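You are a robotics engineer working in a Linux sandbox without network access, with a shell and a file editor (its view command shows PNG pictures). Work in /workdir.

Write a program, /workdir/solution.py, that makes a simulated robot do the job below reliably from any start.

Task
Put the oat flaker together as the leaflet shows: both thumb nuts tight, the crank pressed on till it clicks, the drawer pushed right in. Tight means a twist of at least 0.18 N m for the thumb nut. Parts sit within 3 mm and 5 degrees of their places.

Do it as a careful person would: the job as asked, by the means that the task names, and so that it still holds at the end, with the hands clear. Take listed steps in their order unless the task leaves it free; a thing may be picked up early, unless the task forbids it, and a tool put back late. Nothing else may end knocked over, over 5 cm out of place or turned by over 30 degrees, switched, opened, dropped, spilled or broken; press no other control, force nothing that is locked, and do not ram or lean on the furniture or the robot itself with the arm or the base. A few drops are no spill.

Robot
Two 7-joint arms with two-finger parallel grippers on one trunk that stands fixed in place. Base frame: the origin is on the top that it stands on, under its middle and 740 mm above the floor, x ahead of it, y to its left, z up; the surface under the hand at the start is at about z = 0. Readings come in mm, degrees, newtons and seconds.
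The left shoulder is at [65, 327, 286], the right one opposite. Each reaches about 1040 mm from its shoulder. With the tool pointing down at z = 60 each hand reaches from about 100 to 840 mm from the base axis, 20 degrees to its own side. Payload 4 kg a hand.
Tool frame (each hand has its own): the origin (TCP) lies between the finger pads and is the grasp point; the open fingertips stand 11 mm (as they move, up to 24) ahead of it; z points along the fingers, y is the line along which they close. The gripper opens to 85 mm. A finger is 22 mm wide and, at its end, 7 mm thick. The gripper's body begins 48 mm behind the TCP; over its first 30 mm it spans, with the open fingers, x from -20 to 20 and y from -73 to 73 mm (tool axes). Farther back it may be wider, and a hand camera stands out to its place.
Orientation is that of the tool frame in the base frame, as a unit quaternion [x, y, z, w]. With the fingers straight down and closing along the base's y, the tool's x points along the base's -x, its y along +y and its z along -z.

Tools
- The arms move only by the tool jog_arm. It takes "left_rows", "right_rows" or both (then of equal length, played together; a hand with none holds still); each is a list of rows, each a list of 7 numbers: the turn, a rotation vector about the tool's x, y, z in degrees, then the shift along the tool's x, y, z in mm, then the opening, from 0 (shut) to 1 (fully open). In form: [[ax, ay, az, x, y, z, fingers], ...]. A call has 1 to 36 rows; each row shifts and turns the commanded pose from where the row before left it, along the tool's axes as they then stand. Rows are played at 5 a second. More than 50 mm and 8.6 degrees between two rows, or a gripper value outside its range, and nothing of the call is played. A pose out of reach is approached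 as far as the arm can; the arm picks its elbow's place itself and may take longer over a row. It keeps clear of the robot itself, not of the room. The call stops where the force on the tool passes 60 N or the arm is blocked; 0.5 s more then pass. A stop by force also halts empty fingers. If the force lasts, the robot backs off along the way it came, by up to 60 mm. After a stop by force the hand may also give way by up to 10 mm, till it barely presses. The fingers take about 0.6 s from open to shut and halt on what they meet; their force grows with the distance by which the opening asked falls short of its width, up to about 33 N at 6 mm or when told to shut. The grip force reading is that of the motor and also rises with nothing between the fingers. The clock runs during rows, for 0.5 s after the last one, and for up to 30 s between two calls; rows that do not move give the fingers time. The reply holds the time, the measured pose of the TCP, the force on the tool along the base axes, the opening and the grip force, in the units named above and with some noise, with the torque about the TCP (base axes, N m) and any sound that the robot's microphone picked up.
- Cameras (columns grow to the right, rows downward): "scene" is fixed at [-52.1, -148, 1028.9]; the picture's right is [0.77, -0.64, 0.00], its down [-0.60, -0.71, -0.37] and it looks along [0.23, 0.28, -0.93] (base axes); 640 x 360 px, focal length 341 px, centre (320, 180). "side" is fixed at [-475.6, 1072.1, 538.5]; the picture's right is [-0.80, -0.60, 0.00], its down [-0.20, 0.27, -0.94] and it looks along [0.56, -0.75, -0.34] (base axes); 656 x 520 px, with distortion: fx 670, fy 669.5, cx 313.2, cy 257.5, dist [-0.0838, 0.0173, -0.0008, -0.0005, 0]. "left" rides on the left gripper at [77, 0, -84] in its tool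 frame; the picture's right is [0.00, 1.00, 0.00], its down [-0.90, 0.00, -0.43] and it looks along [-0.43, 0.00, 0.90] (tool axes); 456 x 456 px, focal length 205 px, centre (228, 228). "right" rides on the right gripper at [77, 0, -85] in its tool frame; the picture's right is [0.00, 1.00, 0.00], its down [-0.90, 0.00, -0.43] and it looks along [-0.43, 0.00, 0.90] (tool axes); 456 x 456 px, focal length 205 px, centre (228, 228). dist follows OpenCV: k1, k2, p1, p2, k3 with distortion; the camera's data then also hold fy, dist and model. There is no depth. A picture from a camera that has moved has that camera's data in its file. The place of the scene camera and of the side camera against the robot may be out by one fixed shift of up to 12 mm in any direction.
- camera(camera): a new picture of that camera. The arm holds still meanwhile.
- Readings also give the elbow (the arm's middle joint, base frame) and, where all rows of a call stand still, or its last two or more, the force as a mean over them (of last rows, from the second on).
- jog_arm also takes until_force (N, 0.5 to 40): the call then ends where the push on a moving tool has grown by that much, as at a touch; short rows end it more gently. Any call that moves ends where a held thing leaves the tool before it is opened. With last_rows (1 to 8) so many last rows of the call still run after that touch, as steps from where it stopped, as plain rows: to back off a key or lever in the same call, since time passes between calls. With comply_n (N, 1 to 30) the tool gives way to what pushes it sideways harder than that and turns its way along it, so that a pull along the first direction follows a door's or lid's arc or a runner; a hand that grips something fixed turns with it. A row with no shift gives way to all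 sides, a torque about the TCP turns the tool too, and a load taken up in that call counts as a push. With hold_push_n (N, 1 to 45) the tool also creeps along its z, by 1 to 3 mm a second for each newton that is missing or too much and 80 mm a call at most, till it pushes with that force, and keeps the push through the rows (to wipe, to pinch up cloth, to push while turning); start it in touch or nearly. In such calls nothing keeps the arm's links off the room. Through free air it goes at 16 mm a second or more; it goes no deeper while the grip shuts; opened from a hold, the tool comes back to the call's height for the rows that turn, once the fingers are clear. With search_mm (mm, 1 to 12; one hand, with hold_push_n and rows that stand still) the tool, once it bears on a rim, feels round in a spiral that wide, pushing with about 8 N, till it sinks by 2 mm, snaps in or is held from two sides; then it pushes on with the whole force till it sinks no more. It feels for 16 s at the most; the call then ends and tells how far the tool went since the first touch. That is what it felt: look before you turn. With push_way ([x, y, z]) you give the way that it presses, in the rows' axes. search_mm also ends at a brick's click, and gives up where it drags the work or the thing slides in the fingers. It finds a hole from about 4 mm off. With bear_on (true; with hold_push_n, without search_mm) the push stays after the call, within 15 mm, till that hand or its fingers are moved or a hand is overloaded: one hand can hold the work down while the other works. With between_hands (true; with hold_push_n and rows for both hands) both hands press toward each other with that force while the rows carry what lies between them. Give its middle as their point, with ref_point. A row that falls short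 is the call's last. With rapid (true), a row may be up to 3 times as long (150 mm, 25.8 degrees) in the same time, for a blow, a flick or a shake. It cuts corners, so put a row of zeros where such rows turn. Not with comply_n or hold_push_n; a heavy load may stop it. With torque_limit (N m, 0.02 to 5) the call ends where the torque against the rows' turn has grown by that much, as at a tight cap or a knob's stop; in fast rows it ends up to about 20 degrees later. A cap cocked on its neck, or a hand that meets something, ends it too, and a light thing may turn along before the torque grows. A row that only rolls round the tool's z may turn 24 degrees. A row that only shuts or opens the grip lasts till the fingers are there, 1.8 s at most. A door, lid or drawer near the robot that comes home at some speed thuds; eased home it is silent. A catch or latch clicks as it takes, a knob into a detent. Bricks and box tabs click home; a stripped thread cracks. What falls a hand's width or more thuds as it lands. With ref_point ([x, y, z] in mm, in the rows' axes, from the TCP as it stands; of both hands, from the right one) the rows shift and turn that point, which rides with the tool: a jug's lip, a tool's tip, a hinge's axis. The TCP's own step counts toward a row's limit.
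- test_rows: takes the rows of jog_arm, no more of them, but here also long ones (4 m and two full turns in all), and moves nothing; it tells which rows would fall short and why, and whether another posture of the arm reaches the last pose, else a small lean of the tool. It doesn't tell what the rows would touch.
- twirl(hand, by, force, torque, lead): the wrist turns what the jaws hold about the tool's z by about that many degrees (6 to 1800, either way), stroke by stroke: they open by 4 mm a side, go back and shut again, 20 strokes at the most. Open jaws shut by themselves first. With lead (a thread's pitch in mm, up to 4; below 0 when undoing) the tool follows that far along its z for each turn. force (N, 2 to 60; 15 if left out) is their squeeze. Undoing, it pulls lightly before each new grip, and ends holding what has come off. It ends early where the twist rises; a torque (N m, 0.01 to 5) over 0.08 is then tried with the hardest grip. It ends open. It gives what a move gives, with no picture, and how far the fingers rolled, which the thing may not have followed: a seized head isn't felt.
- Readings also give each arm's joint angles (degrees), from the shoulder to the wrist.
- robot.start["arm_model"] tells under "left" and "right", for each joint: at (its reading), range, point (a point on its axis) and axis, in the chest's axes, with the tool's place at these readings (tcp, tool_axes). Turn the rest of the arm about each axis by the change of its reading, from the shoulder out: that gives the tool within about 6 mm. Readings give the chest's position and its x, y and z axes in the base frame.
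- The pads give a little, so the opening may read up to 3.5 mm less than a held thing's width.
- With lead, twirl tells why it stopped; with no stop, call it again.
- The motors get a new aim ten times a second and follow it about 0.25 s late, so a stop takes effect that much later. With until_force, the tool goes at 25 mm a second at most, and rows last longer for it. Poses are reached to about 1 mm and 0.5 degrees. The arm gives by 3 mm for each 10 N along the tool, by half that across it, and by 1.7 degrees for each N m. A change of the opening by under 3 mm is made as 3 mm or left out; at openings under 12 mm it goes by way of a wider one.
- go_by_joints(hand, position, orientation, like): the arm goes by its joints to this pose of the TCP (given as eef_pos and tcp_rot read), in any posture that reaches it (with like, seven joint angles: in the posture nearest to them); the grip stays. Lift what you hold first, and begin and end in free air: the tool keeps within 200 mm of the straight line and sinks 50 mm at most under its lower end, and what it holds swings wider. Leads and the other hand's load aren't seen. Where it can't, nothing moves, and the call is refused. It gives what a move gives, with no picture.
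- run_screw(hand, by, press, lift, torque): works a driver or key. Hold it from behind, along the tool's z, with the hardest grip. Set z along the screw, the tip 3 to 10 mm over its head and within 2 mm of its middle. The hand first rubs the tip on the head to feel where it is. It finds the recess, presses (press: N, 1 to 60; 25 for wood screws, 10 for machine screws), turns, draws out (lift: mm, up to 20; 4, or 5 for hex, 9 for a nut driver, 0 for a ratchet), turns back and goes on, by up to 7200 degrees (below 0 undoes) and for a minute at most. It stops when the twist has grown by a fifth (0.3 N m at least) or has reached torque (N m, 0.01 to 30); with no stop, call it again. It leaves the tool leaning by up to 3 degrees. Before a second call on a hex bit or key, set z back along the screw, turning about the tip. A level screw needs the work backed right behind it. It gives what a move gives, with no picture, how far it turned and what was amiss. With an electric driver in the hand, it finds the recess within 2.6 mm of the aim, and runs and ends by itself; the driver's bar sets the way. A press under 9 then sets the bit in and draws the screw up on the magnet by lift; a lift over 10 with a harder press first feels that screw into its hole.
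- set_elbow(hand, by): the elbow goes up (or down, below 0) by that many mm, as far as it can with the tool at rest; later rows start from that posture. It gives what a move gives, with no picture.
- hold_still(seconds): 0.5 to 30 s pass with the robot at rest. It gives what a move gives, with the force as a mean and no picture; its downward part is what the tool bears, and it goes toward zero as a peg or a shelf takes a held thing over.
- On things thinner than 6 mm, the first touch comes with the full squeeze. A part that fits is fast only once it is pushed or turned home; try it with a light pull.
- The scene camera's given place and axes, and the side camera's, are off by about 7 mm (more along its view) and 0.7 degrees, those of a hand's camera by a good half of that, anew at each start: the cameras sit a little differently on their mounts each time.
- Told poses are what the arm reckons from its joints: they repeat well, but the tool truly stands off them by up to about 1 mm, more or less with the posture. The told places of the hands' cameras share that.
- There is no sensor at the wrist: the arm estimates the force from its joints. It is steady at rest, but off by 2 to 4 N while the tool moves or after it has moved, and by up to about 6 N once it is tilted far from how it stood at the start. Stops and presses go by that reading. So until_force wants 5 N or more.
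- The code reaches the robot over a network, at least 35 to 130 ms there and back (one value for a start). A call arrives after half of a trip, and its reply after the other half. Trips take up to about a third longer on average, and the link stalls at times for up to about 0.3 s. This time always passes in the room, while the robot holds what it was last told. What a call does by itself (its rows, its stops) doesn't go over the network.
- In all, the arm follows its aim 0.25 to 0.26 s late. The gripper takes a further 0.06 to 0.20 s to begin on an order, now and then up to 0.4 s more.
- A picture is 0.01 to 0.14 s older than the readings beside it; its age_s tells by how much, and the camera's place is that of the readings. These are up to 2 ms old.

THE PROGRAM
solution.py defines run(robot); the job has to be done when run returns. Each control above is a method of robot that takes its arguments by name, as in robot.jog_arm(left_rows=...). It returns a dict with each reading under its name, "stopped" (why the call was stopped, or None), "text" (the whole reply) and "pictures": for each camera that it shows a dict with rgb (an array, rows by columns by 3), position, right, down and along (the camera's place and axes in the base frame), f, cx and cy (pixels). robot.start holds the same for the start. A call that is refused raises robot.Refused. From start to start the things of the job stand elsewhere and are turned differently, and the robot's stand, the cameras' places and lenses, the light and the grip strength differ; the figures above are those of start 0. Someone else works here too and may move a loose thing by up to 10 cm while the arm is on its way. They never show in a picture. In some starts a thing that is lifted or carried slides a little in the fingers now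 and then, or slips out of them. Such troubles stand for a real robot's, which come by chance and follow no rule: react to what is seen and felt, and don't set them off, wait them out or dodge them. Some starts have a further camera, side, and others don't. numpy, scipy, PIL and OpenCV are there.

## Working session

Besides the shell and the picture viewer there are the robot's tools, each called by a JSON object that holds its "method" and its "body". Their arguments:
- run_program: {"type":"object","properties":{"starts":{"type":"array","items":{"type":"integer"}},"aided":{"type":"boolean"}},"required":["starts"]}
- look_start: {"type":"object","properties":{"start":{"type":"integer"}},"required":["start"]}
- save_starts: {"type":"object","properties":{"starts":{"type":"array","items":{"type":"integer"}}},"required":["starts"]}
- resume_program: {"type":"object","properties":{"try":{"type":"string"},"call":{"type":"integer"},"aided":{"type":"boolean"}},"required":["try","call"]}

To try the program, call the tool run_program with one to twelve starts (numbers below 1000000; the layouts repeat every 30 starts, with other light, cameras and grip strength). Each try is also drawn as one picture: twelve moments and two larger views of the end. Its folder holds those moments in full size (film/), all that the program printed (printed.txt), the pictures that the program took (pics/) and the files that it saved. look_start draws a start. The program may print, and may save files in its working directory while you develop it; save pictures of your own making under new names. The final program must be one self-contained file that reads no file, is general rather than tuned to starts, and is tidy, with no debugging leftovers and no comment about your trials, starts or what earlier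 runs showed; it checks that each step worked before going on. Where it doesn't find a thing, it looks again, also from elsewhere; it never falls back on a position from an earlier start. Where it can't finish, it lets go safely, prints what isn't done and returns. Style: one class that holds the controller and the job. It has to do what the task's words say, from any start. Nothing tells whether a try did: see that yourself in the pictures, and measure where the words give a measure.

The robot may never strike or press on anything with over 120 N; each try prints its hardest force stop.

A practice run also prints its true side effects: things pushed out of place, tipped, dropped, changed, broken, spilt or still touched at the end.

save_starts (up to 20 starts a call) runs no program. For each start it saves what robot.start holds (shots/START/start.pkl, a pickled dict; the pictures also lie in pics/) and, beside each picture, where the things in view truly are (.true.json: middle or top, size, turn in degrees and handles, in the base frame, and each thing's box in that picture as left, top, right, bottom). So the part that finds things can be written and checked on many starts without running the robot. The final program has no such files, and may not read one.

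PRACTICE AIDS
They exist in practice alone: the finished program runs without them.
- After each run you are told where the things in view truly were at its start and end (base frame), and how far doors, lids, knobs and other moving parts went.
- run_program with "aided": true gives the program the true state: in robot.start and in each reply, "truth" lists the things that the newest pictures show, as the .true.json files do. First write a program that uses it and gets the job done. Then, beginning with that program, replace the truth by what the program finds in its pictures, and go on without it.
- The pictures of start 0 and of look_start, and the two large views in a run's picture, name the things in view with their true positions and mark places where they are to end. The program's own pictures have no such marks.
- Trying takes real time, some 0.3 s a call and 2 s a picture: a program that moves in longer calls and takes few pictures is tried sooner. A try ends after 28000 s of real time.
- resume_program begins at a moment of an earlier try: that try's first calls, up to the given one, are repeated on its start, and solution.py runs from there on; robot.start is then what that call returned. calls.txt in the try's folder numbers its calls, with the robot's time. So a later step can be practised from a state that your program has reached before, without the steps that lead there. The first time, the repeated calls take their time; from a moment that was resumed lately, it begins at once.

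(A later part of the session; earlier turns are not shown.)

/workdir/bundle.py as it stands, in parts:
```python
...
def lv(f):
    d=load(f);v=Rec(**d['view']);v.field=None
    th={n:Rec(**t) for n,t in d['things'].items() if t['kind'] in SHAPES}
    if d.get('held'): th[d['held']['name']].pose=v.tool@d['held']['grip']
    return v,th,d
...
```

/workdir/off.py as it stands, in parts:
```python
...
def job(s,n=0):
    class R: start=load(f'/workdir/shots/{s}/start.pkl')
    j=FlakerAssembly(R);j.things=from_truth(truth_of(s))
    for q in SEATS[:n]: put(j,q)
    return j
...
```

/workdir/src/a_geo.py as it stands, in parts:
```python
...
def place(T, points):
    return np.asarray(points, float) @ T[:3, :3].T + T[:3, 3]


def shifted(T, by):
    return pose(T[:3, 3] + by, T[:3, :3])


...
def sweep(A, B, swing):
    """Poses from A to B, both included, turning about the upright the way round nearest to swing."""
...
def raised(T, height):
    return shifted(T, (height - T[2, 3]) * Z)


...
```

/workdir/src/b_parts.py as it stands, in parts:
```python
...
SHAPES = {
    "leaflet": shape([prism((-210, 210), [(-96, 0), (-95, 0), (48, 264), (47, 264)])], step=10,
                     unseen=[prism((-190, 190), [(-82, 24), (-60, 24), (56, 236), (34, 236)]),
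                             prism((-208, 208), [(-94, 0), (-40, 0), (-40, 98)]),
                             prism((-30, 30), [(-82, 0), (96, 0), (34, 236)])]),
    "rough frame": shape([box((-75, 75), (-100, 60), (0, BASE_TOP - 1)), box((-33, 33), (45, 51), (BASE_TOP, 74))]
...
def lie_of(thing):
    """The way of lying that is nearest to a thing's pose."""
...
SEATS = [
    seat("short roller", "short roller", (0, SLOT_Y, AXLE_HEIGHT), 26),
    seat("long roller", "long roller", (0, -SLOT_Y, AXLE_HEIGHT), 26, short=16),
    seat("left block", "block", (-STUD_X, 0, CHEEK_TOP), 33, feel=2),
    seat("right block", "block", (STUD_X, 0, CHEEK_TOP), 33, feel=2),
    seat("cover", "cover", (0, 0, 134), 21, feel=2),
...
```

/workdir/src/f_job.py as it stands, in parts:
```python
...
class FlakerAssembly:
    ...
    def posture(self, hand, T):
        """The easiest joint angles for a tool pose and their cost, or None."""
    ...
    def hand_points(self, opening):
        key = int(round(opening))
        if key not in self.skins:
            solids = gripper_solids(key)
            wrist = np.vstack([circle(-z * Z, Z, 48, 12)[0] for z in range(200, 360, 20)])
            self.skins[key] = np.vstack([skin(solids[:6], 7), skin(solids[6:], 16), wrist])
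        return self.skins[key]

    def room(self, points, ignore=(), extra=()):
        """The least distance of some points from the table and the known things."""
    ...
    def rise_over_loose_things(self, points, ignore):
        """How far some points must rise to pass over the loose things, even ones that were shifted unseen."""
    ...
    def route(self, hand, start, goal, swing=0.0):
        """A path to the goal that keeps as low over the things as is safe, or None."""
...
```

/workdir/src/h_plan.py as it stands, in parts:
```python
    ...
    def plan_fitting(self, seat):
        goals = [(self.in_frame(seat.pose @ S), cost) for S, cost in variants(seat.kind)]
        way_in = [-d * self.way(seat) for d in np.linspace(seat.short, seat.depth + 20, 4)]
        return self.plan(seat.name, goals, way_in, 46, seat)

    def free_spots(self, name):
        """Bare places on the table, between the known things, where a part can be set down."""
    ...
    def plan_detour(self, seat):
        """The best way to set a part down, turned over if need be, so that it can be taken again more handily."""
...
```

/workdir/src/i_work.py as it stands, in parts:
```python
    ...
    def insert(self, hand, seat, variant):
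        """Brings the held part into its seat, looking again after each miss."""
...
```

{"method": "run_program", "body": {"starts": [101,109,114,89,100,103,110,112,113,118], "aided": true}}

```text
start 101: the program ran to its end; ended at 1771 s after 730 calls; force stops 0; side effects: chess queen on the floor; flaker nut on the floor; chess queen was pushed out of place; picture: runs/039_start101/film.png
truly, at the start (base frame, mm): oat flaker frame middle [260.0, 183.0, 78.0], turned -84.0 degrees; short roller middle [331.0, 469.0, 28.0], turned -2.0 degrees; long roller middle [270.0, 457.0, 28.0], turned -2.0 degrees; bearing block middle [220.0, 350.0, 23.0], turned -92.0 degrees; bearing block middle [370.0, 294.0, 15.0], turned -89.0 degrees; roller cover middle [209.0, 463.0, 21.0], turned -92.0 degrees; oat hopper middle [285.0, 24.0, 39.0], turned -147.0 degrees; oat drawer middle [207.0, -272.0, 31.0], turned -178.0 degrees; thumb nut middle [199.0, -162.0, 17.0], turned -88.0 degrees; thumb nut middle [259.0, -160.0, 17.0], turned -88.0 degrees; flaker crank middle [308.0, -272.0, 19.0], turned -94.0 degrees; oat flaker leaflet middle [541.0, 320.0, 133.0], turned -89.0 degrees; hopper board middle [261.0, -235.0, 9.0], turned -88.0 degrees; roller board middle [270.0, 426.0, 16.0], turned -92.0 degrees
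truly, at the end (base frame, mm): oat flaker frame middle [260.0, 183.0, 78.0], turned -84.0 degrees; short roller middle [299.0, 186.0, 100.0], turned 6.0 degrees; long roller middle [263.0, 169.0, 100.0], turned 6.0 degrees; bearing block middle [276.0, 227.0, 119.0], turned -84.0 degrees; bearing block middle [284.0, 143.0, 119.0], turned -84.0 degrees; roller cover middle [280.0, 184.0, 137.0], turned 96.0 degrees; oat hopper middle [285.0, 24.0, 39.0], turned -147.0 degrees; oat drawer middle [207.0, -272.0, 31.0], turned -178.0 degrees; thumb nut middle [2229.0, -2170.0, -726.0], turned -89.0 degrees; thumb nut middle [276.0, 227.0, 148.0], turned -13.0 degrees; flaker crank middle [308.0, -272.0, 19.0], turned -94.0 degrees; roller board middle [269.0, 426.0, 16.0], turned -92.0 degrees
[686s v66] Setback with the right nut: the right nut slipped out of the fingers
[738s v72] Setback with the right nut: the right nut slipped out of the fingers
[871s v91] Setback with the right nut: the right nut is nowhere to be seen
[985s v103] Setback with the right nut: the right nut is nowhere to be seen
[1070s v115] Setback with the right nut: the right nut is nowhere to be seen
[1196s v131] Setback with the right nut: the right nut is nowhere to be seen
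[1310s v143] Setback with the right nut: the right nut is nowhere to be seen
[1488s v159] Setback with the right nut: the right nut is not where it was
[1618s v177] Setback with the right nut: the right nut is nowhere to be seen
[1732s v189] Setback with the right nut: the right nut is nowhere to be seen
[1732s v189] Stopped because the right nut could not be fitted. Not done: right nut, hopper, crank, drawer.
real 4756 cpu 421

start 109: the program ran to its end; ended at 1401 s after 492 calls; force stops 0; side effects: none; picture: runs/039_start109/film.png
truly, at the start (base frame, mm): oat flaker frame middle [298.0, 51.0, 78.0], turned -92.0 degrees; short roller middle [352.0, 319.0, 28.0], turned 3.0 degrees; long roller middle [293.0, 301.0, 28.0], turned 3.0 degrees; bearing block middle [252.0, 190.0, 23.0], turned -87.0 degrees; bearing block middle [472.0, -89.0, 15.0], turned 17.0 degrees; roller cover middle [231.0, 302.0, 21.0], turned -87.0 degrees; oat hopper middle [481.0, -370.0, 39.0], turned -19.0 degrees; oat drawer middle [258.0, -418.0, 31.0], turned -177.0 degrees; thumb nut middle [247.0, -308.0, 17.0], turned -87.0 degrees; thumb nut middle [306.0, -305.0, 17.0], turned -87.0 degrees; flaker crank middle [359.0, -415.0, 19.0], turned -92.0 degrees; oat flaker leaflet middle [554.0, 200.0, 133.0], turned -79.0 degrees; hopper board middle [311.0, -380.0, 9.0], turned -87.0 degrees
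truly, at the end (base frame, mm): oat flaker frame middle [299.0, 53.0, 78.0], turned -92.0 degrees; short roller middle [337.0, 51.0, 100.0], turned -2.0 degrees; long roller middle [300.0, 41.0, 100.0], turned 178.0 degrees; bearing block middle [321.0, 95.0, 119.0], turned -91.0 degrees; bearing block middle [318.0, 11.0, 119.0], turned 89.0 degrees; roller cover middle [319.0, 54.0, 137.0], turned -91.0 degrees; oat hopper middle [320.0, 53.0, 171.0], turned 66.0 degrees; oat drawer middle [307.0, 54.0, 37.0], turned -92.0 degrees; thumb nut middle [318.0, 11.0, 148.0], turned -111.0 degrees; thumb nut middle [320.0, 95.0, 148.0], turned -98.0 degrees; flaker crank middle [297.0, -40.0, 70.0], turned -2.0 degrees; arepa press middle [346.0, 819.0, 180.0], turned -87.0 degrees; arepa press lid middle [516.0, 828.0, 330.0], turned to 110.0 degrees (shut 0.0, open 110.0); hopper board middle [311.0, -380.0, 9.0], turned -87.0 degrees
truly, parts that move: arepa press lid turns from 0 (shut) to 110 (open) degrees: 110 at the start, 110 to 110 on the way, 110 at the end
[1384s v101] The oat flaker is assembled.
real 4563 cpu 99

start 114: the program ran to its end; ended at 1279 s after 515 calls; force stops 0; side effects: none; picture: runs/039_start114/film.png
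truly, at the start (base frame, mm): oat flaker frame middle [368.0, 111.0, 78.0], turned -100.0 degrees; short roller middle [405.0, 374.0, 28.0], turned -4.0 degrees; long roller middle [344.0, 364.0, 28.0], turned -4.0 degrees; bearing block middle [290.0, 259.0, 23.0], turned -94.0 degrees; bearing block middle [453.0, 317.0, 15.0], turned -177.0 degrees; roller cover middle [284.0, 372.0, 21.0], turned -94.0 degrees; oat hopper middle [339.0, -36.0, 39.0], turned -17.0 degrees; oat drawer middle [217.0, -341.0, 31.0], turned 178.0 degrees; thumb nut middle [216.0, -231.0, 17.0], turned -92.0 degrees; thumb nut middle [276.0, -233.0, 17.0], turned -92.0 degrees; flaker crank middle [317.0, -348.0, 19.0], turned -98.0 degrees; oat flaker leaflet middle [610.0, 200.0, 133.0], turned -93.0 degrees; roller board middle [343.0, 333.0, 16.0], turned -94.0 degrees; hopper board middle [273.0, -308.0, 9.0], turned -92.0 degrees
truly, at the end (base frame, mm): oat flaker frame middle [368.0, 112.0, 78.0], turned -100.0 degrees; short roller middle [406.0, 106.0, 100.0], turned -10.0 degrees; long roller middle [368.0, 99.0, 100.0], turned 170.0 degrees; bearing block middle [381.0, 67.0, 119.0], turned -100.0 degrees; bearing block middle [396.0, 149.0, 119.0], turned 80.0 degrees; roller cover middle [389.0, 109.0, 137.0], turned -100.0 degrees; oat hopper middle [388.0, 109.0, 171.0], turned -26.0 degrees; oat drawer middle [376.0, 111.0, 37.0], turned -100.0 degrees; thumb nut middle [395.0, 150.0, 148.0], turned 5.0 degrees; thumb nut middle [381.0, 67.0, 148.0], turned -33.0 degrees; flaker crank middle [353.0, 20.0, 70.0], turned -10.0 degrees; dish cloth middle [220.0, 859.0, 162.0], its own corners [[148.0, 934.0, 161.0], [149.0, 931.0, 163.0], [300.0, 920.0, 162.0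], [299.0, 921.0, 161.0]], 52% lying open; arepa press middle [462.0, 871.0, 180.0], turned -94.0 degrees
[938s v74] Setback with the hopper: the hopper is not where it was
[1122s v98] Setback with the drawer: the drawer is not where it was
[1268s v115] The oat flaker is assembled.
real 4173 cpu 112

start 89: the program ran to its end; ended at 1134 s after 442 calls; force stops 0; side effects: none; picture: runs/039_start89/film.png
truly, at the start (base frame, mm): oat flaker frame middle [304.0, 133.0, 78.0], turned -95.0 degrees; short roller middle [353.0, 408.0, 28.0], turned 0.0 degrees; long roller middle [293.0, 395.0, 28.0], turned 0.0 degrees; bearing block middle [246.0, 286.0, 23.0], turned -90.0 degrees; bearing block middle [328.0, 295.0, 23.0], turned 110.0 degrees; roller cover middle [232.0, 399.0, 21.0], turned -90.0 degrees; oat hopper middle [520.0, -47.0, 39.0], turned 177.0 degrees; oat drawer middle [257.0, -329.0, 31.0], turned -179.0 degrees; thumb nut middle [250.0, -219.0, 17.0], turned -89.0 degrees; thumb nut middle [310.0, -218.0, 17.0], turned -89.0 degrees; flaker crank middle [358.0, -330.0, 19.0], turned -95.0 degrees; oat flaker leaflet middle [568.0, 225.0, 133.0], turned -91.0 degrees; roller board middle [293.0, 364.0, 16.0], turned -90.0 degrees; hopper board middle [311.0, -293.0, 9.0], turned -89.0 degrees
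truly, at the end (base frame, mm): oat flaker frame middle [306.0, 136.0, 78.0], turned -94.0 degrees; short roller middle [344.0, 134.0, 100.0], turned -4.0 degrees; long roller middle [307.0, 123.0, 100.0], turned 176.0 degrees; bearing block middle [329.0, 177.0, 119.0], turned -94.0 degrees; bearing block middle [323.0, 93.0, 119.0], turned 86.0 degrees; roller cover middle [326.0, 135.0, 137.0], turned -94.0 degrees; oat hopper middle [326.0, 135.0, 171.0], turned -155.0 degrees; oat drawer middle [313.0, 135.0, 37.0], turned -94.0 degrees; thumb nut middle [323.0, 92.0, 148.0], turned -133.0 degrees; thumb nut middle [329.0, 176.0, 148.0], turned -18.0 degrees; flaker crank middle [300.0, 42.0, 70.0], turned -4.0 degrees; arepa press middle [395.0, 903.0, 180.0], turned -89.0 degrees
[1123s v97] The oat flaker is assembled.
real 3737 cpu 93

start 100: the program ran to its end; ended at 1393 s after 552 calls; force stops 0; side effects: none; picture: runs/039_start100/film.png
truly, at the start (base frame, mm): oat flaker frame middle [298.0, 75.0, 78.0], turned -102.0 degrees; short roller middle [383.0, 355.0, 28.0], turned -4.0 degrees; long roller middle [322.0, 345.0, 28.0], turned -4.0 degrees; bearing block middle [250.0, 235.0, 23.0], turned 81.0 degrees; bearing block middle [422.0, 237.0, 19.0], turned 62.0 degrees; roller cover middle [261.0, 353.0, 21.0], turned -94.0 degrees; oat hopper middle [348.0, -278.0, 48.0], turned -93.0 degrees; oat drawer middle [226.0, -373.0, 31.0], turned 177.0 degrees; thumb nut middle [226.0, -263.0, 17.0], turned -93.0 degrees; thumb nut middle [286.0, -266.0, 17.0], turned -93.0 degrees; flaker crank middle [327.0, -381.0, 19.0], turned -98.0 degrees; oat flaker leaflet middle [605.0, 199.0, 133.0], turned -95.0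 degrees; hopper board middle [283.0, -341.0, 9.0], turned -93.0 degrees; roller board middle [321.0, 314.0, 16.0], turned -94.0 degrees
truly, at the end (base frame, mm): oat flaker frame middle [298.0, 76.0, 78.0], turned -103.0 degrees; short roller middle [335.0, 67.0, 100.0], turned -13.0 degrees; long roller middle [296.0, 63.0, 100.0], turned 167.0 degrees; bearing block middle [327.0, 113.0, 119.0], turned 77.0 degrees; bearing block middle [308.0, 31.0, 119.0], turned 77.0 degrees; roller cover middle [317.0, 72.0, 137.0], turned -102.0 degrees; oat hopper middle [316.0, 72.0, 171.0], turned -74.0 degrees; oat drawer middle [305.0, 73.0, 37.0], turned -103.0 degrees; thumb nut middle [326.0, 113.0, 148.0], turned -5.0 degrees; thumb nut middle [308.0, 31.0, 148.0], turned -124.0 degrees; flaker crank middle [277.0, -15.0, 70.0], turned -13.0 degrees; dish cloth middle [200.0, 831.0, 162.0], its own corners [[126.0, 904.0, 161.0], [127.0, 901.0, 163.0], [278.0, 893.0, 162.0], [277.0, 894.0, 161.0]], 52% lying open; arepa press middle [441.0, 848.0, 180.0], turned -93.0 degrees
[726s v67] Setback with the right nut: the right nut is not where it was
[1020s v80] Setback with the hopper: the hopper slipped out of the fingers
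[1102s v91] Setback with the crank: the crank slipped out of the fingers
[1376s v119] The oat flaker is assembled.
real 4437 cpu 141

start 103: the program ran to its end; ended at 1275 s after 514 calls; force stops 0; side effects: none; picture: runs/039_start103/film.png
truly, at the start (base frame, mm): oat flaker frame middle [314.0, 111.0, 78.0], turned -82.0 degrees; short roller middle [364.0, 376.0, 28.0], turned -2.0 degrees; long roller middle [303.0, 364.0, 28.0], turned -2.0 degrees; bearing block middle [203.0, 258.0, 19.0], turned -78.0 degrees; bearing block middle [447.0, 270.0, 15.0], turned -4.0 degrees; roller cover middle [242.0, 370.0, 21.0], turned -92.0 degrees; oat hopper middle [436.0, -360.0, 39.0], turned -170.0 degrees; oat drawer middle [204.0, -334.0, 31.0], turned -180.0 degrees; thumb nut middle [199.0, -224.0, 17.0], turned -90.0 degrees; thumb nut middle [259.0, -224.0, 17.0], turned -90.0 degrees; flaker crank middle [305.0, -337.0, 19.0], turned -95.0 degrees; oat flaker leaflet middle [557.0, 269.0, 133.0], turned -93.0 degrees; roller board middle [303.0, 333.0, 16.0], turned -92.0 degrees; hopper board middle [259.0, -299.0, 9.0], turned -90.0 degrees
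truly, at the end (base frame, mm): oat flaker frame middle [314.0, 111.0, 78.0], turned -82.0 degrees; short roller middle [352.0, 116.0, 100.0], turned 8.0 degrees; long roller middle [317.0, 98.0, 100.0], turned -172.0 degrees; bearing block middle [339.0, 73.0, 119.0], turned -82.0 degrees; bearing block middle [328.0, 156.0, 119.0], turned 98.0 degrees; roller cover middle [333.0, 114.0, 137.0], turned -83.0 degrees; oat hopper middle [333.0, 114.0, 171.0], turned -46.0 degrees; oat drawer middle [321.0, 113.0, 37.0], turned -82.0 degrees; thumb nut middle [328.0, 155.0, 148.0], turned -10.0 degrees; thumb nut middle [340.0, 72.0, 148.0], turned -36.0 degrees; flaker crank middle [327.0, 18.0, 70.0], turned 8.0 degrees
[1258s v107] The oat flaker is assembled.
real 4033 cpu 107

start 110: the program ran to its end; ended at 1357 s after 568 calls; force stops 0; side effects: none; picture: runs/039_start110/film.png
truly, at the start (base frame, mm): oat flaker frame middle [247.0, 284.0, 78.0], turned -73.0 degrees; short roller middle [276.0, 566.0, 28.0], turned 5.0 degrees; long roller middle [218.0, 546.0, 28.0], turned 5.0 degrees; bearing block middle [106.0, 482.0, 15.0], turned -171.0 degrees; bearing block middle [315.0, 458.0, 23.0], turned 32.0 degrees; roller cover middle [156.0, 545.0, 21.0], turned -85.0 degrees; oat hopper middle [7.0, -123.0, 39.0], turned -157.0 degrees; oat drawer middle [205.0, -173.0, 31.0], turned -175.0 degrees; thumb nut middle [190.0, -64.0, 17.0], turned -85.0 degrees; thumb nut middle [250.0, -59.0, 17.0], turned -85.0 degrees; flaker crank middle [305.0, -168.0, 19.0], turned -91.0 degrees; oat flaker leaflet middle [483.0, 468.0, 133.0], turned -76.0 degrees; roller board middle [221.0, 516.0, 16.0], turned -85.0 degrees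; hopper board middle [256.0, -134.0, 9.0], turned -85.0 degrees
truly, at the end (base frame, mm): oat flaker frame middle [254.0, 281.0, 78.0], turned -54.0 degrees; short roller middle [285.0, 305.0, 100.0], turned 36.0 degrees; long roller middle [263.0, 272.0, 100.0], turned -144.0 degrees; bearing block middle [246.0, 327.0, 119.0], turned 126.0 degrees; bearing block middle [295.0, 259.0, 119.0], turned -54.0 degrees; roller cover middle [271.0, 293.0, 137.0], turned 126.0 degrees; oat hopper middle [270.0, 293.0, 171.0], turned -115.0 degrees; oat drawer middle [260.0, 285.0, 37.0], turned -54.0 degrees; thumb nut middle [295.0, 259.0, 148.0], turned -27.0 degrees; thumb nut middle [246.0, 327.0, 148.0], turned -125.0 degrees; flaker crank middle [308.0, 205.0, 70.0], turned 36.0 degrees; oat flaker leaflet middle [482.0, 469.0, 133.0], turned -77.0 degrees; roller board middle [221.0, 516.0, 16.0], turned -85.0 degrees
[979s v85] Setback with the hopper: the hopper slipped out of the fingers
[1341s v116] The oat flaker is assembled.
real 4296 cpu 112

start 112: the program ran to its end; ended at 1432 s after 574 calls; force stops 0; side effects: none; picture: runs/039_start112/film.png
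truly, at the start (base frame, mm): oat flaker frame middle [260.0, 81.0, 78.0], turned -72.0 degrees; short roller middle [319.0, 355.0, 28.0], turned 1.0 degrees; long roller middle [260.0, 340.0, 28.0], turned 1.0 degrees; bearing block middle [215.0, 230.0, 23.0], turned -89.0 degrees; bearing block middle [374.0, 222.0, 19.0], turned -94.0 degrees; roller cover middle [198.0, 343.0, 21.0], turned -89.0 degrees; oat hopper middle [489.0, -50.0, 39.0], turned 72.0 degrees; oat drawer middle [198.0, -377.0, 31.0], turned -179.0 degrees; thumb nut middle [191.0, -267.0, 17.0], turned -89.0 degrees; thumb nut middle [251.0, -266.0, 17.0], turned -89.0 degrees; flaker crank middle [299.0, -378.0, 19.0], turned -94.0 degrees; oat flaker leaflet middle [546.0, 245.0, 133.0], turned -86.0 degrees; roller board middle [261.0, 309.0, 16.0], turned -89.0 degrees; hopper board middle [252.0, -341.0, 9.0], turned -89.0 degrees
truly, at the end (base frame, mm): oat flaker frame middle [271.0, 86.0, 78.0], turned -83.0 degrees; short roller middle [309.0, 89.0, 100.0], turned 7.0 degrees; long roller middle [274.0, 73.0, 100.0], turned -173.0 degrees; bearing block middle [296.0, 47.0, 119.0], turned -82.0 degrees; bearing block middle [285.0, 129.0, 119.0], turned -83.0 degrees; roller cover middle [291.0, 89.0, 137.0], turned -83.0 degrees; oat hopper middle [291.0, 89.0, 171.0], turned 113.0 degrees; oat drawer middle [278.0, 87.0, 37.0], turned -83.0 degrees; thumb nut middle [296.0, 47.0, 148.0], turned -100.0 degrees; thumb nut middle [285.0, 130.0, 148.0], turned -128.0 degrees; flaker crank middle [284.0, -7.0, 70.0], turned 7.0 degrees; arepa press middle [332.0, 855.0, 180.0], turned -89.0 degrees; dish cloth middle [92.0, 823.0, 162.0], its own corners [[14.0, 891.0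, 161.0], [15.0, 887.0, 163.0], [166.0, 890.0, 162.0], [165.0, 891.0, 161.0]], 52% lying open
[429s v66] Setback with the cover: the cover slipped out of the fingers
[488s v69] Setback with the cover: the way down is out of reach
[1414s v122] The oat flaker is assembled.
real 4428 cpu 106

start 113: the program ran to its end; ended at 1178 s after 469 calls; force stops 0; side effects: none; picture: runs/039_start113/film.png
truly, at the start (base frame, mm): oat flaker frame middle [252.0, 59.0, 78.0], turned -98.0 degrees; short roller middle [303.0, 334.0, 28.0], turned 5.0 degrees; long roller middle [245.0, 315.0, 28.0], turned 5.0 degrees; bearing block middle [207.0, 203.0, 23.0], turned -85.0 degrees; bearing block middle [382.0, 39.0, 15.0], turned -170.0 degrees; roller cover middle [183.0, 314.0, 21.0], turned -85.0 degrees; oat hopper middle [508.0, -162.0, 39.0], turned -158.0 degrees; oat drawer middle [230.0, -404.0, 31.0], turned -175.0 degrees; thumb nut middle [216.0, -295.0, 17.0], turned -85.0 degrees; thumb nut middle [275.0, -290.0, 17.0], turned -85.0 degrees; flaker crank middle [331.0, -399.0, 19.0], turned -91.0 degrees; oat flaker leaflet middle [538.0, 221.0, 133.0], turned -87.0 degrees; hopper board middle [282.0, -365.0, 9.0], turned -85.0 degrees; roller board middle [248.0, 285.0, 16.0], turned -85.0 degrees
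truly, at the end (base frame, mm): oat flaker frame middle [252.0, 59.0, 78.0], turned -98.0 degrees; short roller middle [289.0, 53.0, 100.0], turned -8.0 degrees; long roller middle [251.0, 46.0, 100.0], turned 172.0 degrees; bearing block middle [277.0, 99.0, 119.0], turned -98.0 degrees; bearing block middle [266.0, 16.0, 119.0], turned -98.0 degrees; roller cover middle [272.0, 56.0, 137.0], turned -98.0 degrees; oat hopper middle [271.0, 56.0, 171.0], turned -136.0 degrees; oat drawer middle [259.0, 57.0, 37.0], turned -98.0 degrees; thumb nut middle [266.0, 15.0, 148.0], turned -115.0 degrees; thumb nut middle [277.0, 98.0, 148.0], turned -118.0 degrees; flaker crank middle [240.0, -34.0, 70.0], turned -8.0 degrees; arepa press middle [284.0, 835.0, 180.0], turned -85.0 degrees; dish cloth middle [46.0, 786.0, 162.0], its own corners [[-36.0, 849.0, 161.0], [-35.0, 846.0, 163.0], [115.0, 858.0, 162.0], [114.0, 859.0, 161.0]], 52% lying open
[1162s v101] The oat flaker is assembled.
real 3901 cpu 98

start 118: the program ran to its end; ended at 1232 s after 498 calls; force stops 0; side effects: none; picture: runs/039_start118/film.png
truly, at the start (base frame, mm): oat flaker frame middle [312.0, 65.0, 78.0], turned -103.0 degrees; short roller middle [393.0, 341.0, 28.0], turned -5.0 degrees; long roller middle [332.0, 332.0, 28.0], turned -5.0 degrees; bearing block middle [276.0, 227.0, 23.0], turned -95.0 degrees; bearing block middle [370.0, 219.0, 23.0], turned -95.0 degrees; roller cover middle [271.0, 341.0, 21.0], turned -95.0 degrees; oat hopper middle [456.0, -103.0, 39.0], turned 104.0 degrees; oat drawer middle [237.0, -397.0, 31.0], turned -180.0 degrees; thumb nut middle [231.0, -287.0, 17.0], turned -90.0 degrees; thumb nut middle [291.0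, -286.0, 17.0], turned -90.0 degrees; flaker crank middle [338.0, -399.0, 19.0], turned -95.0 degrees; oat flaker leaflet middle [606.0, 210.0, 133.0], turned -94.0 degrees; roller board middle [330.0, 301.0, 16.0], turned -95.0 degrees; hopper board middle [291.0, -361.0, 9.0], turned -90.0 degrees
truly, at the end (base frame, mm): oat flaker frame middle [312.0, 65.0, 78.0], turned -103.0 degrees; short roller middle [349.0, 56.0, 100.0], turned -12.0 degrees; long roller middle [310.0, 52.0, 100.0], turned 167.0 degrees; bearing block middle [341.0, 102.0, 119.0], turned -102.0 degrees; bearing block middle [322.0, 20.0, 119.0], turned -102.0 degrees; roller cover middle [331.0, 61.0, 137.0], turned -103.0 degrees; oat hopper middle [331.0, 61.0, 171.0], turned 149.0 degrees; oat drawer middle [319.0, 64.0, 37.0], turned -102.0 degrees; thumb nut middle [322.0, 20.0, 148.0], turned -116.0 degrees; thumb nut middle [340.0, 102.0, 148.0], turned 3.0 degrees; flaker crank middle [291.0, -26.0, 70.0], turned -13.0 degrees; dish cloth middle [200.0, 817.0, 162.0], its own corners [[125.0, 889.0, 161.0], [126.0, 885.0, 163.0], [277.0, 880.0, 162.0], [276.0, 881.0, 161.0]], 52% lying open; arepa press middle [441.0, 836.0, 180.0], turned -92.0 degrees
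truly, parts that move: arepa press lid turns from 0 (shut) to 110 (open) degrees: 110 at the start, 110 to 110 on the way, 110 at the end
[1025s v88] Setback with the drawer: the drawer is not where it was
[1216s v108] The oat flaker is assembled.
real 4139 cpu 112
```

```bash
cd /workdir; grep -n "right nut" runs/039_start101/log.txt | head -20; awk '/== plan right nut/{f=1} f' runs/039_start101/log.txt | head -60
```

```text
14:  stock right nut 0.79 [v32] err [-0.6  0.1 -0.5] tilt 0.3/0
83:== plan right nut [('right', 1.5, -10), None] 670.1
84:  lying right nut [ 0.6   0.23  0.24 -0.31 -0.04 -5.91] 0.75 of 0.79 [v66] err [-0.   0.4 -0.3] tilt 0.4/0
85:picked right nut right lean -10 width 27.3 [ 43.6  30.4  -7.8 137.8   8.6  22.3 -13.8]
86:Setback with the right nut: the right nut slipped out of the fingers
88:  stock right nut 0.63 [v70] err [-1.   0.5 -0.1] tilt 89.6/90
89:== plan right nut [None, ('right', 22.5, -30)] 706.8
90:  lying right nut [ 1.6   0.25 -0.09 -0.2  -0.06  5.03] 0.77 of 0.63 [v72] err [-0.1  0.6 -0.2] tilt 89.8/90
91:picked right nut right lean -30 width 28.1 [ 71.1  59.  -19.7  82.1   9.2  78.7  24.1]
94:Setback with the right nut: the right nut slipped out of the fingers
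97:  stock right nut 0.31 [v75] err [ 423.9 -231.4 -140.1] tilt 0.1/0
103:  stock right nut 0.27 [v87] err [ 417.  -235.8 -134.1] tilt 89.9/0
105:  stock right nut [] []
106:Setback with the right nut: the right nut is nowhere to be seen
112:  stock right nut 0.36 [v103] err [ 424.6 -224.2 -137.1] tilt 104.3/0
113:  stock right nut [] []
114:Setback with the right nut: the right nut is nowhere to be seen
120:  stock right nut 0.33 [v115] err [ 444.8 -216.2 -127.3] tilt 90.1/0
121:  stock right nut [] []
122:Setback with the right nut: the right nut is nowhere to be seen
== plan right nut [('right', 1.5, -10), None] 670.1
  lying right nut [ 0.6   0.23  0.24 -0.31 -0.04 -5.91] 0.75 of 0.79 [v66] err [-0.   0.4 -0.3] tilt 0.4/0
picked right nut right lean -10 width 27.3 [ 43.6  30.4  -7.8 137.8   8.6  22.3 -13.8]
Setback with the right nut: the right nut slipped out of the fingers
  stock hopper 0.76 [v70] err [-0.   0.4  0.3] tilt 0.2/0
  stock right nut 0.63 [v70] err [-1.   0.5 -0.1] tilt 89.6/90
== plan right nut [None, ('right', 22.5, -30)] 706.8
  lying right nut [ 1.6   0.25 -0.09 -0.2  -0.06  5.03] 0.77 of 0.63 [v72] err [-0.1  0.6 -0.2] tilt 89.8/90
picked right nut right lean -30 width 28.1 [ 71.1  59.  -19.7  82.1   9.2  78.7  24.1]
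  gbj held right [ 70.9  57.4 -20.1  82.2   8.9  80.2  24. ] [ 15.76  57.72  -0.   135.92  34.59 -70.7    9.07]
  sound ['heard: thud, thud'] thud, thud
Setback with the right nut: the right nut slipped out of the fingers
  sound ['heard: thud, thud, thud, thud'] thud, thud, thud, thud
  stock hopper 0.54 [v75] err [-0.6 -0.4  0.3] tilt 0.8/0
  stock right nut 0.31 [v75] err [ 423.9 -231.4 -140.1] tilt 0.1/0
  stock one board 0.74 [v87] err [ -0.8  -0.7 -11.2] tilt 0.6/0
  stock other board 0.69 [v87] err [ -1.3   0.2 -16.2] tilt 0.8/0
  stock drawer 0.73 [v87] err [-0.  -0.  -0.5] tilt 0.5/0
  stock hopper 0.55 [v87] err [-0.2  0.1  1.1] tilt 0.5/0
  stock crank 0.58 [v87] err [ 0.1 -0.4 -0.6] tilt 89.8/90
  stock right nut 0.27 [v87] err [ 417.  -235.8 -134.1] tilt 89.9/0
  stock hopper 0.69 [v91] err [-1.  -0.1  0. ] tilt 0.2/0
  stock right nut [] []
Setback with the right nut: the right nut is nowhere to be seen
  stock one board 0.81 [v103] err [ -0.4   0.5 -18.3] tilt 1.0/0
  stock other board 0.79 [v103] err [ -0.4   0.1 -11.2] tilt 0.5/0
  stock drawer 0.71 [v103] err [-0.2  0.1 -1. ] tilt 0.3/0
  stock hopper 0.58 [v103] err [-0.6  0.2  0.2] tilt 0.2/0
  stock crank 0.69 [v103] err [ 0.4 -0.5 -0.4] tilt 90.3/90
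  stock right nut 0.36 [v103] err [ 424.6 -224.2 -137.1] tilt 104.3/0
  stock right nut [] []
Setback with the right nut: the right nut is nowhere to be seen
  stock one board 0.79 [v115] err [ -0.5  -0.4 -10.7] tilt 0.5/0
  stock other board 0.75 [v115] err [ -0.2   0.8 -17.9] tilt 0.9/0
  stock drawer 0.66 [v115] err [ 0.2  0.1 -0.4] tilt 0.5/0
  stock hopper 0.59 [v115] err [-0.5  0.  -0. ] tilt 0.1/0
  stock crank 0.66 [v115] err [ 0.5  0.1 -1.3] tilt 89.3/90
  stock right nut 0.33 [v115] err [ 444.8 -216.2 -127.3] tilt 90.1/0
  stock right nut [] []
Setback with the right nut: the right nut is nowhere to be seen
  stock one board 0.73 [v127] err [ -0.9  -0.6 -10.8] tilt 0.6/0
  stock other board 0.7 [v127] err [ -1.3   0.7 -18.6] tilt 0.9/0
  stock drawer 0.71 [v127] err [ 0.  -0.2 -0.3] tilt 0.4/0
  stock hopper 0.6 [v127] err [-0.5 -0.5 -0.4] tilt 0.2/0
  stock crank 0.61 [v127] err [-0.1 -0.7 -0.8] tilt 89.4/90
  stock right nut 0.27 [v127] err [ -91.  -567.6 -135.4] tilt 40.0/0
  stock hopper 0.67 [v131] err [-1.  -0.2  0.1] tilt 0.1/0
  stock right nut [] []
Setback with the right nut: the right nut is nowhere to be seen
  stock one board 0.81 [v143] err [ -0.3   0.3 -18.4] tilt 1.0/0
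  stock other board 0.78 [v143] err [ -0.6  -0.4 -10.8] tilt 0.6/0
  stock drawer 0.72 [v143] err [-0.1 -0.  -0.6] tilt 0.3/0
  stock hopper 0.57 [v143] err [-0.4  0.1  0.5] tilt 0.1/0
  stock crank 0.69 [v143] err [ 0.3 -0.5 -0.5] tilt 90.1/90
  stock right nut 0.34 [v143] err [ 449.4 -220.9 -126.6] tilt 89.9/0
  stock right nut [] []
Setback with the right nut: the right nut is nowhere to be seen
  stock one board 0.8 [v155] err [ -0.8  -0.6 -10.9] tilt 0.4/0
  stock other board 0.76 [v155] err [ -0.4   0.7 -17.7] tilt 0.9/0
  stock drawer 0.69 [v155] err [-0.  -0.1 -0.2] tilt 0.2/0
```

View /workdir/runs/039_start101/film.png

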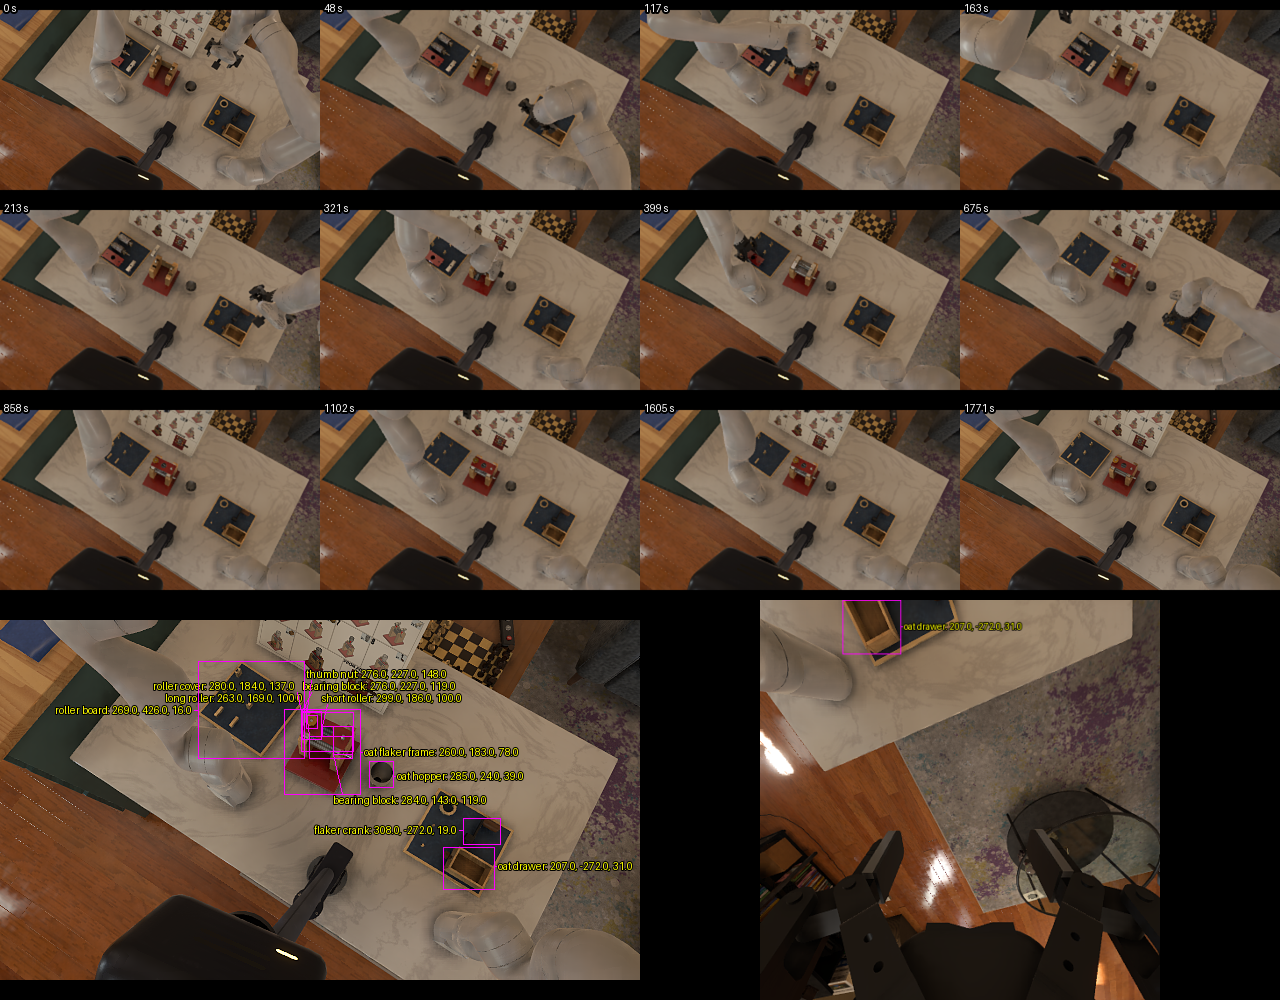

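```bash
cd /workdir && cat tmp/z.py; cat off.py; cat mc.py; grep -n "go_by_joints" runs/039_start101/calls.txt | cut -c1-250 | sed -n 1,30p
```

```text
import sys;sys.path.insert(0,'/workdir')
from off import *
run,n,k=sys.argv[1],int(sys.argv[2]),int(sys.argv[3])
v,th,d=lv(f'runs/{run}/v{n:03d}.pkl');j=job(int(run.split('start')[1])%30);j.things=th;j.fitted=d['fitted'];j.setbacks=int(sys.argv[4])
q=SEATS[k];t=th[q.name]
print(t.pose,lie_of(t).rank,j.free_spots(q.name))
print([(g.width,g.lean,j.approach(q.name,g),round(float(j.hand_room([g.tool],g.width,(q.name,))),1)) for g in grasps(q.kind,t.pose,False) if g.lean in(0,30,-30)])
t0=time.time();print(j.plan_fitting(q),j.plan_detour(q),time.time()-t0)
# offline job object on a saved layout
from bundle import *
import json
exec(compile(''.join(open(f).read() for f in sorted(glob.glob('/workdir/src/[f-i]_*.py'))),'f_job','exec'));exec(open('/workdir/tail_common.py').read())
def truth_of(s):
    out=[]
    for f in sorted(glob.glob(f'/workdir/shots/{s}/pics/*.true.json')):
        d=json.load(open(f));d=d if isinstance(d,list) else d['things']
        for t in d:
            if 'centre' in t and not any(t['name']==o['name'] and t['centre']==o['centre'] for o in out): out.append(t)
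    return out
def job(s,n=0):
    class R: start=load(f'/workdir/shots/{s}/start.pkl')
    j=FlakerAssembly(R);j.things=from_truth(truth_of(s))
    for q in SEATS[:n]: put(j,q)
    return j
def put(j,q): j.things[q.name]=Rec(kind=q.kind,pose=j.in_frame(q.pose));j.fitted.append(q.name)
# python mc.py seed n [kinds..]: planner chains for parts dropped at random
from off import *
import collections
seed,n=int(sys.argv[1]),int(sys.argv[2]);kinds=sys.argv[3:]
res=collections.defaultdict(list)
def drop(kind,li,k):
    rng=np.random.default_rng([seed,li,k,len(kind)])
    while True:
        s=int(rng.integers(30));i=int(rng.choice([i for i,q in enumerate(SEATS) if q.kind==kind]));q=SEATS[i]
        if s in(20,22,27): continue
        j=job(s,i)
        if q.name not in j.things or 'leaflet' not in j.things: continue
        a,b=j.things[q.name].pose[:3,3],j.things['frame'].pose[:3,3]
        p=a+(b-a)*max(rng.uniform(-0.6,1),0)+rng.normal(0,35,3);p[2]=0
        for t in j.things.values():
            if t.kind=='board' and (abs(place(inv(t.pose),p)[:2])<(110,100)).all(): p[2]=8
        T=resting(kind,RESTS[kind][li],p,rng.uniform(0,360))
        pts=place(T,SHAPES[kind].points)
        if all(clearance(SHAPES[t.kind].body,place(inv(t.pose),pts)).min()>-0.5 for t in j.others(q.name)) and j.room(pts+2*Z,list(j.things))>-10:
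            j.things[q.name].pose=T;return s,j,q
def chain(j,q):
    txt=''
    for k in range(5):
        o=j.plan_fitting(q);d=j.plan_detour(q) if o is None or o.cost>6 else None
        if d and (o is None or d.cost+2<o.cost):
            txt+=f'[{d.cost:.0f}]';j.things[q.name].pose=shifted(d.goal,-corners(q.kind,d.goal)[:,2].min()*Z)
        else: break
    return txt+('NONE' if o is None else f'{o.cost:.0f}')
if __name__=='__main__':
  for kind in kinds:
    kind,_,only=kind.replace('_',' ').partition(':')
    for li in map(int,only) if only else range(len(RESTS[kind])):
        t0=time.time();out=[]
        for k in range(n):
            s,j,q=drop(kind,li,k);p=place(inv(j.things['frame'].pose),j.things[q.name].pose[:3,3]);w=j.things[q.name].pose[:2,3];c=chain(j,q)
            out.append(c+(f'(#{k} f{p[0]:.0f},{p[1]:.0f} w{w[0]:.0f},{w[1]:.0f})' if 'NONE' in c else ''))
        print(kind,li,f'{sum("NONE" in o for o in out)}/{n}',' '.join(o for o in out if 'NONE' in o),f'{(time.time()-t0)/n:.0f}s',flush=True)
6:6 26.4 s go_by_joints
11:11 40.7 s go_by_joints
29:29 77.7 s go_by_joints
34:34 92.0 s go_by_joints
66:66 144.4 s go_by_joints
73:73 163.3 s go_by_joints
106:106 212.7 s go_by_joints
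121:121 265.5 s go_by_joints
304:304 737.5 s go_by_joints
319:319 778.2 s go_by_joints
380:380 906.9 s go_by_joints
385:385 921.3 s go_by_joints
403:403 959.2 s go_by_joints
408:408 973.5 s go_by_joints
522:522 1232.5 s go_by_joints
527:527 1246.8 s go_by_joints
545:545 1283.5 s go_by_joints
550:550 1297.8 s go_by_joints
608:608 1446.5 s go_by_joints
623:623 1512.2 s go_by_joints
686:686 1654.1 s go_by_joints
691:691 1668.5 s go_by_joints
709:709 1705.8 s go_by_joints
714:714 1720.1 s go_by_joints
```

```bash
cd /workdir && grep -c "gbj held" runs/03[2459]_start*/log.txt | grep -v ":0"; cat > tmp/z2.py <<'E'
import sys;sys.path.insert(0,'/workdir')
from off import *
run,n,k=sys.argv[1],int(sys.argv[2]),int(sys.argv[3])
v,th,d=lv(f'runs/{run}/v{n:03d}.pkl');j=job(int(run.split('start')[1])%30);j.things=th;j.fitted=d['fitted'];j.setbacks=1
q=SEATS[k];t=th[q.name]
print(t.pose,lie_of(t).rank,j.free_spots(q.name))
o=j.plan_fitting(q);print('fit',o and o.cost)
o=o if len(sys.argv)>4 else j.plan_detour(q);g=o.grasp
put=o.goal@g.relative
print(o.cost,o.hand,g.lean,g.cost,g.squeeze,g.opening);print(g.tool);print(put);print(j.posture(o.hand,g.tool),j.posture(o.hand,put))
a=j.arms[o.hand]
ch=(j.posture(o.hand,put).joints-j.posture(o.hand,g.tool).joints)*a.signs
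sw=ch[::2]@(1,1,-1,-1);print('swing',sw)
for T in sweep(shifted(g.tool,16*Z),shifted(put,25*Z),sw):
    print(T[:3,3],T[:3,2],[h for h in range(int(T[2,3]),420,12) if j.posture(o.hand,raised(T,h))][:1])
E
python tmp/z2.py 039_start101 71 6
```

```text
runs/039_start101/log.txt:1
[[-0.97  0.   -0.25 83.18]
 [-0.25 -0.01  0.97 16.12]
 [-0.    1.    0.01 13.84]
 [ 0.    0.    0.    1.  ]] 1 [array([400., -40.,   0.]), array([500., -20.,   0.]), array([ 460., -120.,    0.])]
fit None
22.522497692859027 right -30 3.0025 9 34
[[-0.42  0.88 -0.21 86.36]
 [ 0.79  0.23 -0.57 36.54]
 [-0.46 -0.41 -0.79 32.4 ]
 [ 0.    0.    0.    1.  ]]
[[  0.3    0.81   0.51 488.15]
 [  0.41  -0.59   0.7  -36.32]
 [  0.86  -0.    -0.51  23.1 ]
 [  0.     0.     0.     1.  ]]
namespace(joints=array([80.34, 56.39, -0.  , 83.79, -6.75, 77.12, 34.62]), cost=np.float64(2.8066022087260922)) namespace(joints=array([ 15.99,  62.35,  -0.  , 134.36,  33.71, -73.14,  10.67]), cost=np.float64(0.26981118148356))
swing -47.84653617627043
[86.36 36.54 48.4 ] [-0.21 -0.57 -0.79] [48]
[105.49  33.07  48.39] [-0.26 -0.5  -0.83] [48]
[124.63  29.6   48.37] [-0.3  -0.42 -0.86] [48]
[143.76  26.13  48.36] [-0.33 -0.34 -0.88] [48]
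[162.89  22.66  48.34] [-0.35 -0.25 -0.9 ] [48]
[182.02  19.19  48.33] [-0.36 -0.16 -0.92] [48]
[201.16  15.72  48.32] [-0.36 -0.07 -0.93] [48]
[220.29  12.25  48.3 ] [-0.35  0.02 -0.94] [48]
[239.42   8.78  48.29] [-0.33  0.11 -0.94] [48]
[258.56   5.31  48.27] [-0.31  0.2  -0.93] [48]
[277.69   1.84  48.26] [-0.27  0.28 -0.92] [48]
[296.82  -1.62  48.24] [-0.22  0.36 -0.91] [48]
[315.95  -5.09  48.23] [-0.17  0.43 -0.89] [48]
[335.09  -8.56  48.21] [-0.11  0.5  -0.86] [48]
[354.22 -12.03  48.2 ] [-0.04  0.55 -0.83] [48]
[373.35 -15.5   48.19] [ 0.03  0.6  -0.8 ] [48]
[392.49 -18.97  48.17] [ 0.11  0.64 -0.76] [48]
[411.62 -22.44  48.16] [ 0.19  0.67 -0.72] [48]
[430.75 -25.91  48.14] [ 0.27  0.69 -0.67] [48]
[449.88 -29.38  48.13] [ 0.35  0.7  -0.62] [48]
[469.02 -32.85  48.11] [ 0.43  0.71 -0.56] [48]
[488.15 -36.32  48.1 ] [ 0.51  0.7  -0.51] [48]
```

```bash
cd /workdir && for f in runs/03[2459]_start*/log.txt; do grep -B3 -A2 "gbj held" $f | cut -c1-220 | sed "s|^|$(basename $(dirname $f)) |"; done
```

```text
039_start101 == plan right nut [None, ('right', 22.5, -30)] 706.8
039_start101   lying right nut [ 1.6   0.25 -0.09 -0.2  -0.06  5.03] 0.77 of 0.63 [v72] err [-0.1  0.6 -0.2] tilt 89.8/90
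039_start101 picked right nut right lean -30 width 28.1 [ 71.1  59.  -19.7  82.1   9.2  78.7  24.1]
039_start101   gbj held right [ 70.9  57.4 -20.1  82.2   8.9  80.2  24. ] [ 15.76  57.72  -0.   135.92  34.59 -70.7    9.07]
039_start101   sound ['heard: thud, thud'] thud, thud
039_start101 Setback with the right nut: the right nut slipped out of the fingers
```

```bash
cd /workdir && cat >> tmp/z2.py <<'E'
a.held=Rec(name=q.name,grip=inv(g.relative));j.reading=dict(j.reading);j.reading[o.hand+'_grip_width']=28
pts=np.vstack([j.hand_points(28),place(a.held.grip,SHAPES['nut'].points[::3])])
print(j.route(o.hand,shifted(g.tool,16*Z),shifted(put,25*Z),sw) is not None)
for T in sweep(shifted(g.tool,16*Z),shifted(put,25*Z),sw):
    print(T[:3,3],round(j.rise_over_loose_things(place(T,pts),(q.name,))),[(h,round(float(j.room(place(raised(T,h),pts),(q.name,)))),bool(j.posture(o.hand,raised(T,h)))) for h in range(int(T[2,3]),260,36)])
E
python tmp/z2.py 039_start101 71 6 | tail -24; sed -n 295,306p runs/039_start101/calls.txt; cat runs/039_start101/log.txt | sed -n 88,94p
```

```text
[488.15 -36.32  48.1 ] [ 0.51  0.7  -0.51] [48]
True
[86.36 36.54 48.4 ] 24 [(48, 15, True), (84, 25, True), (120, 25, True), (156, 25, True), (192, 25, True), (228, 25, True)]
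[105.49  33.07  48.39] 35 [(48, 15, True), (84, 25, True), (120, 25, True), (156, 25, True), (192, 25, True), (228, 25, True)]
[124.63  29.6   48.37] 45 [(48, 14, True), (84, 25, True), (120, 25, True), (156, 25, True), (192, 25, True), (228, 25, True)]
[143.76  26.13  48.36] 67 [(48, 14, True), (84, 25, True), (120, 25, True), (156, 25, True), (192, 25, True), (228, 25, True)]
[162.89  22.66  48.34] 74 [(48, 12, True), (84, 25, True), (120, 25, True), (156, 25, True), (192, 25, True), (228, 25, True)]
[182.02  19.19  48.33] 75 [(48, 1, True), (84, 18, True), (120, 25, True), (156, 25, True), (192, 25, True), (228, 25, True)]
[201.16  15.72  48.32] 75 [(48, -7, True), (84, 10, True), (120, 25, True), (156, 25, True), (192, 25, True), (228, 25, True)]
[220.29  12.25  48.3 ] 74 [(48, -15, True), (84, 5, True), (120, 21, True), (156, 25, True), (192, 25, True), (228, 25, True)]
[239.42   8.78  48.29] 74 [(48, -15, True), (84, -4, True), (120, 13, True), (156, 25, True), (192, 25, True), (228, 25, True)]
[258.56   5.31  48.27] 73 [(48, -15, True), (84, -15, True), (120, 8, True), (156, 25, True), (192, 25, True), (228, 25, True)]
[277.69   1.84  48.26] 73 [(48, -13, True), (84, -15, True), (120, 9, True), (156, 25, True), (192, 25, True), (228, 25, True)]
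[296.82  -1.62  48.24] 72 [(48, -18, True), (84, -14, True), (120, 10, True), (156, 25, True), (192, 25, True), (228, 25, True)]
[315.95  -5.09  48.23] 71 [(48, -11, True), (84, -10, True), (120, 11, True), (156, 25, True), (192, 25, True), (228, 25, True)]
[335.09  -8.56  48.21] 71 [(48, 2, True), (84, 3, True), (120, 15, True), (156, 25, True), (192, 25, True), (228, 25, True)]
[354.22 -12.03  48.2 ] 70 [(48, 11, True), (84, 18, True), (120, 24, True), (156, 25, True), (192, 25, True), (228, 25, True)]
[373.35 -15.5   48.19] 69 [(48, 19, True), (84, 25, True), (120, 25, True), (156, 25, True), (192, 25, True), (228, 25, True)]
[392.49 -18.97  48.17] 68 [(48, 20, True), (84, 25, True), (120, 25, True), (156, 25, True), (192, 25, True), (228, 25, True)]
[411.62 -22.44  48.16] 64 [(48, 21, True), (84, 25, True), (120, 25, True), (156, 25, True), (192, 25, True), (228, 25, True)]
[430.75 -25.91  48.14] 49 [(48, 22, True), (84, 25, True), (120, 25, True), (156, 25, True), (192, 25, True), (228, 25, True)]
[449.88 -29.38  48.13] 39 [(48, 23, True), (84, 25, True), (120, 25, True), (156, 25, True), (192, 25, True), (228, 25, True)]
[469.02 -32.85  48.11] 22 [(48, 25, True), (84, 25, True), (120, 25, True), (156, 25, True), (192, 25, True), (228, 25, True)]
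[488.15 -36.32  48.1 ] 14 [(48, 25, True), (84, 25, True), (120, 25, True), (156, 25, True), (192, 25, True), (228, 25, True)]
295 719.0 s jog_arm
296 719.1 s camera
297 721.3 s jog_arm
298 721.5 s camera
299 722.9 s jog_arm
300 725.6 s jog_arm
301 727.0 s jog_arm
302 728.2 s jog_arm
303 732.6 s jog_arm
304 737.5 s go_by_joints
305 739.7 s hold_still
306 739.9 s test_rows
  stock right nut 0.63 [v70] err [-1.   0.5 -0.1] tilt 89.6/90
== plan right nut [None, ('right', 22.5, -30)] 706.8
  lying right nut [ 1.6   0.25 -0.09 -0.2  -0.06  5.03] 0.77 of 0.63 [v72] err [-0.1  0.6 -0.2] tilt 89.8/90
picked right nut right lean -30 width 28.1 [ 71.1  59.  -19.7  82.1   9.2  78.7  24.1]
  gbj held right [ 70.9  57.4 -20.1  82.2   8.9  80.2  24. ] [ 15.76  57.72  -0.   135.92  34.59 -70.7    9.07]
  sound ['heard: thud, thud'] thud, thud
Setback with the right nut: the right nut slipped out of the fingers
```

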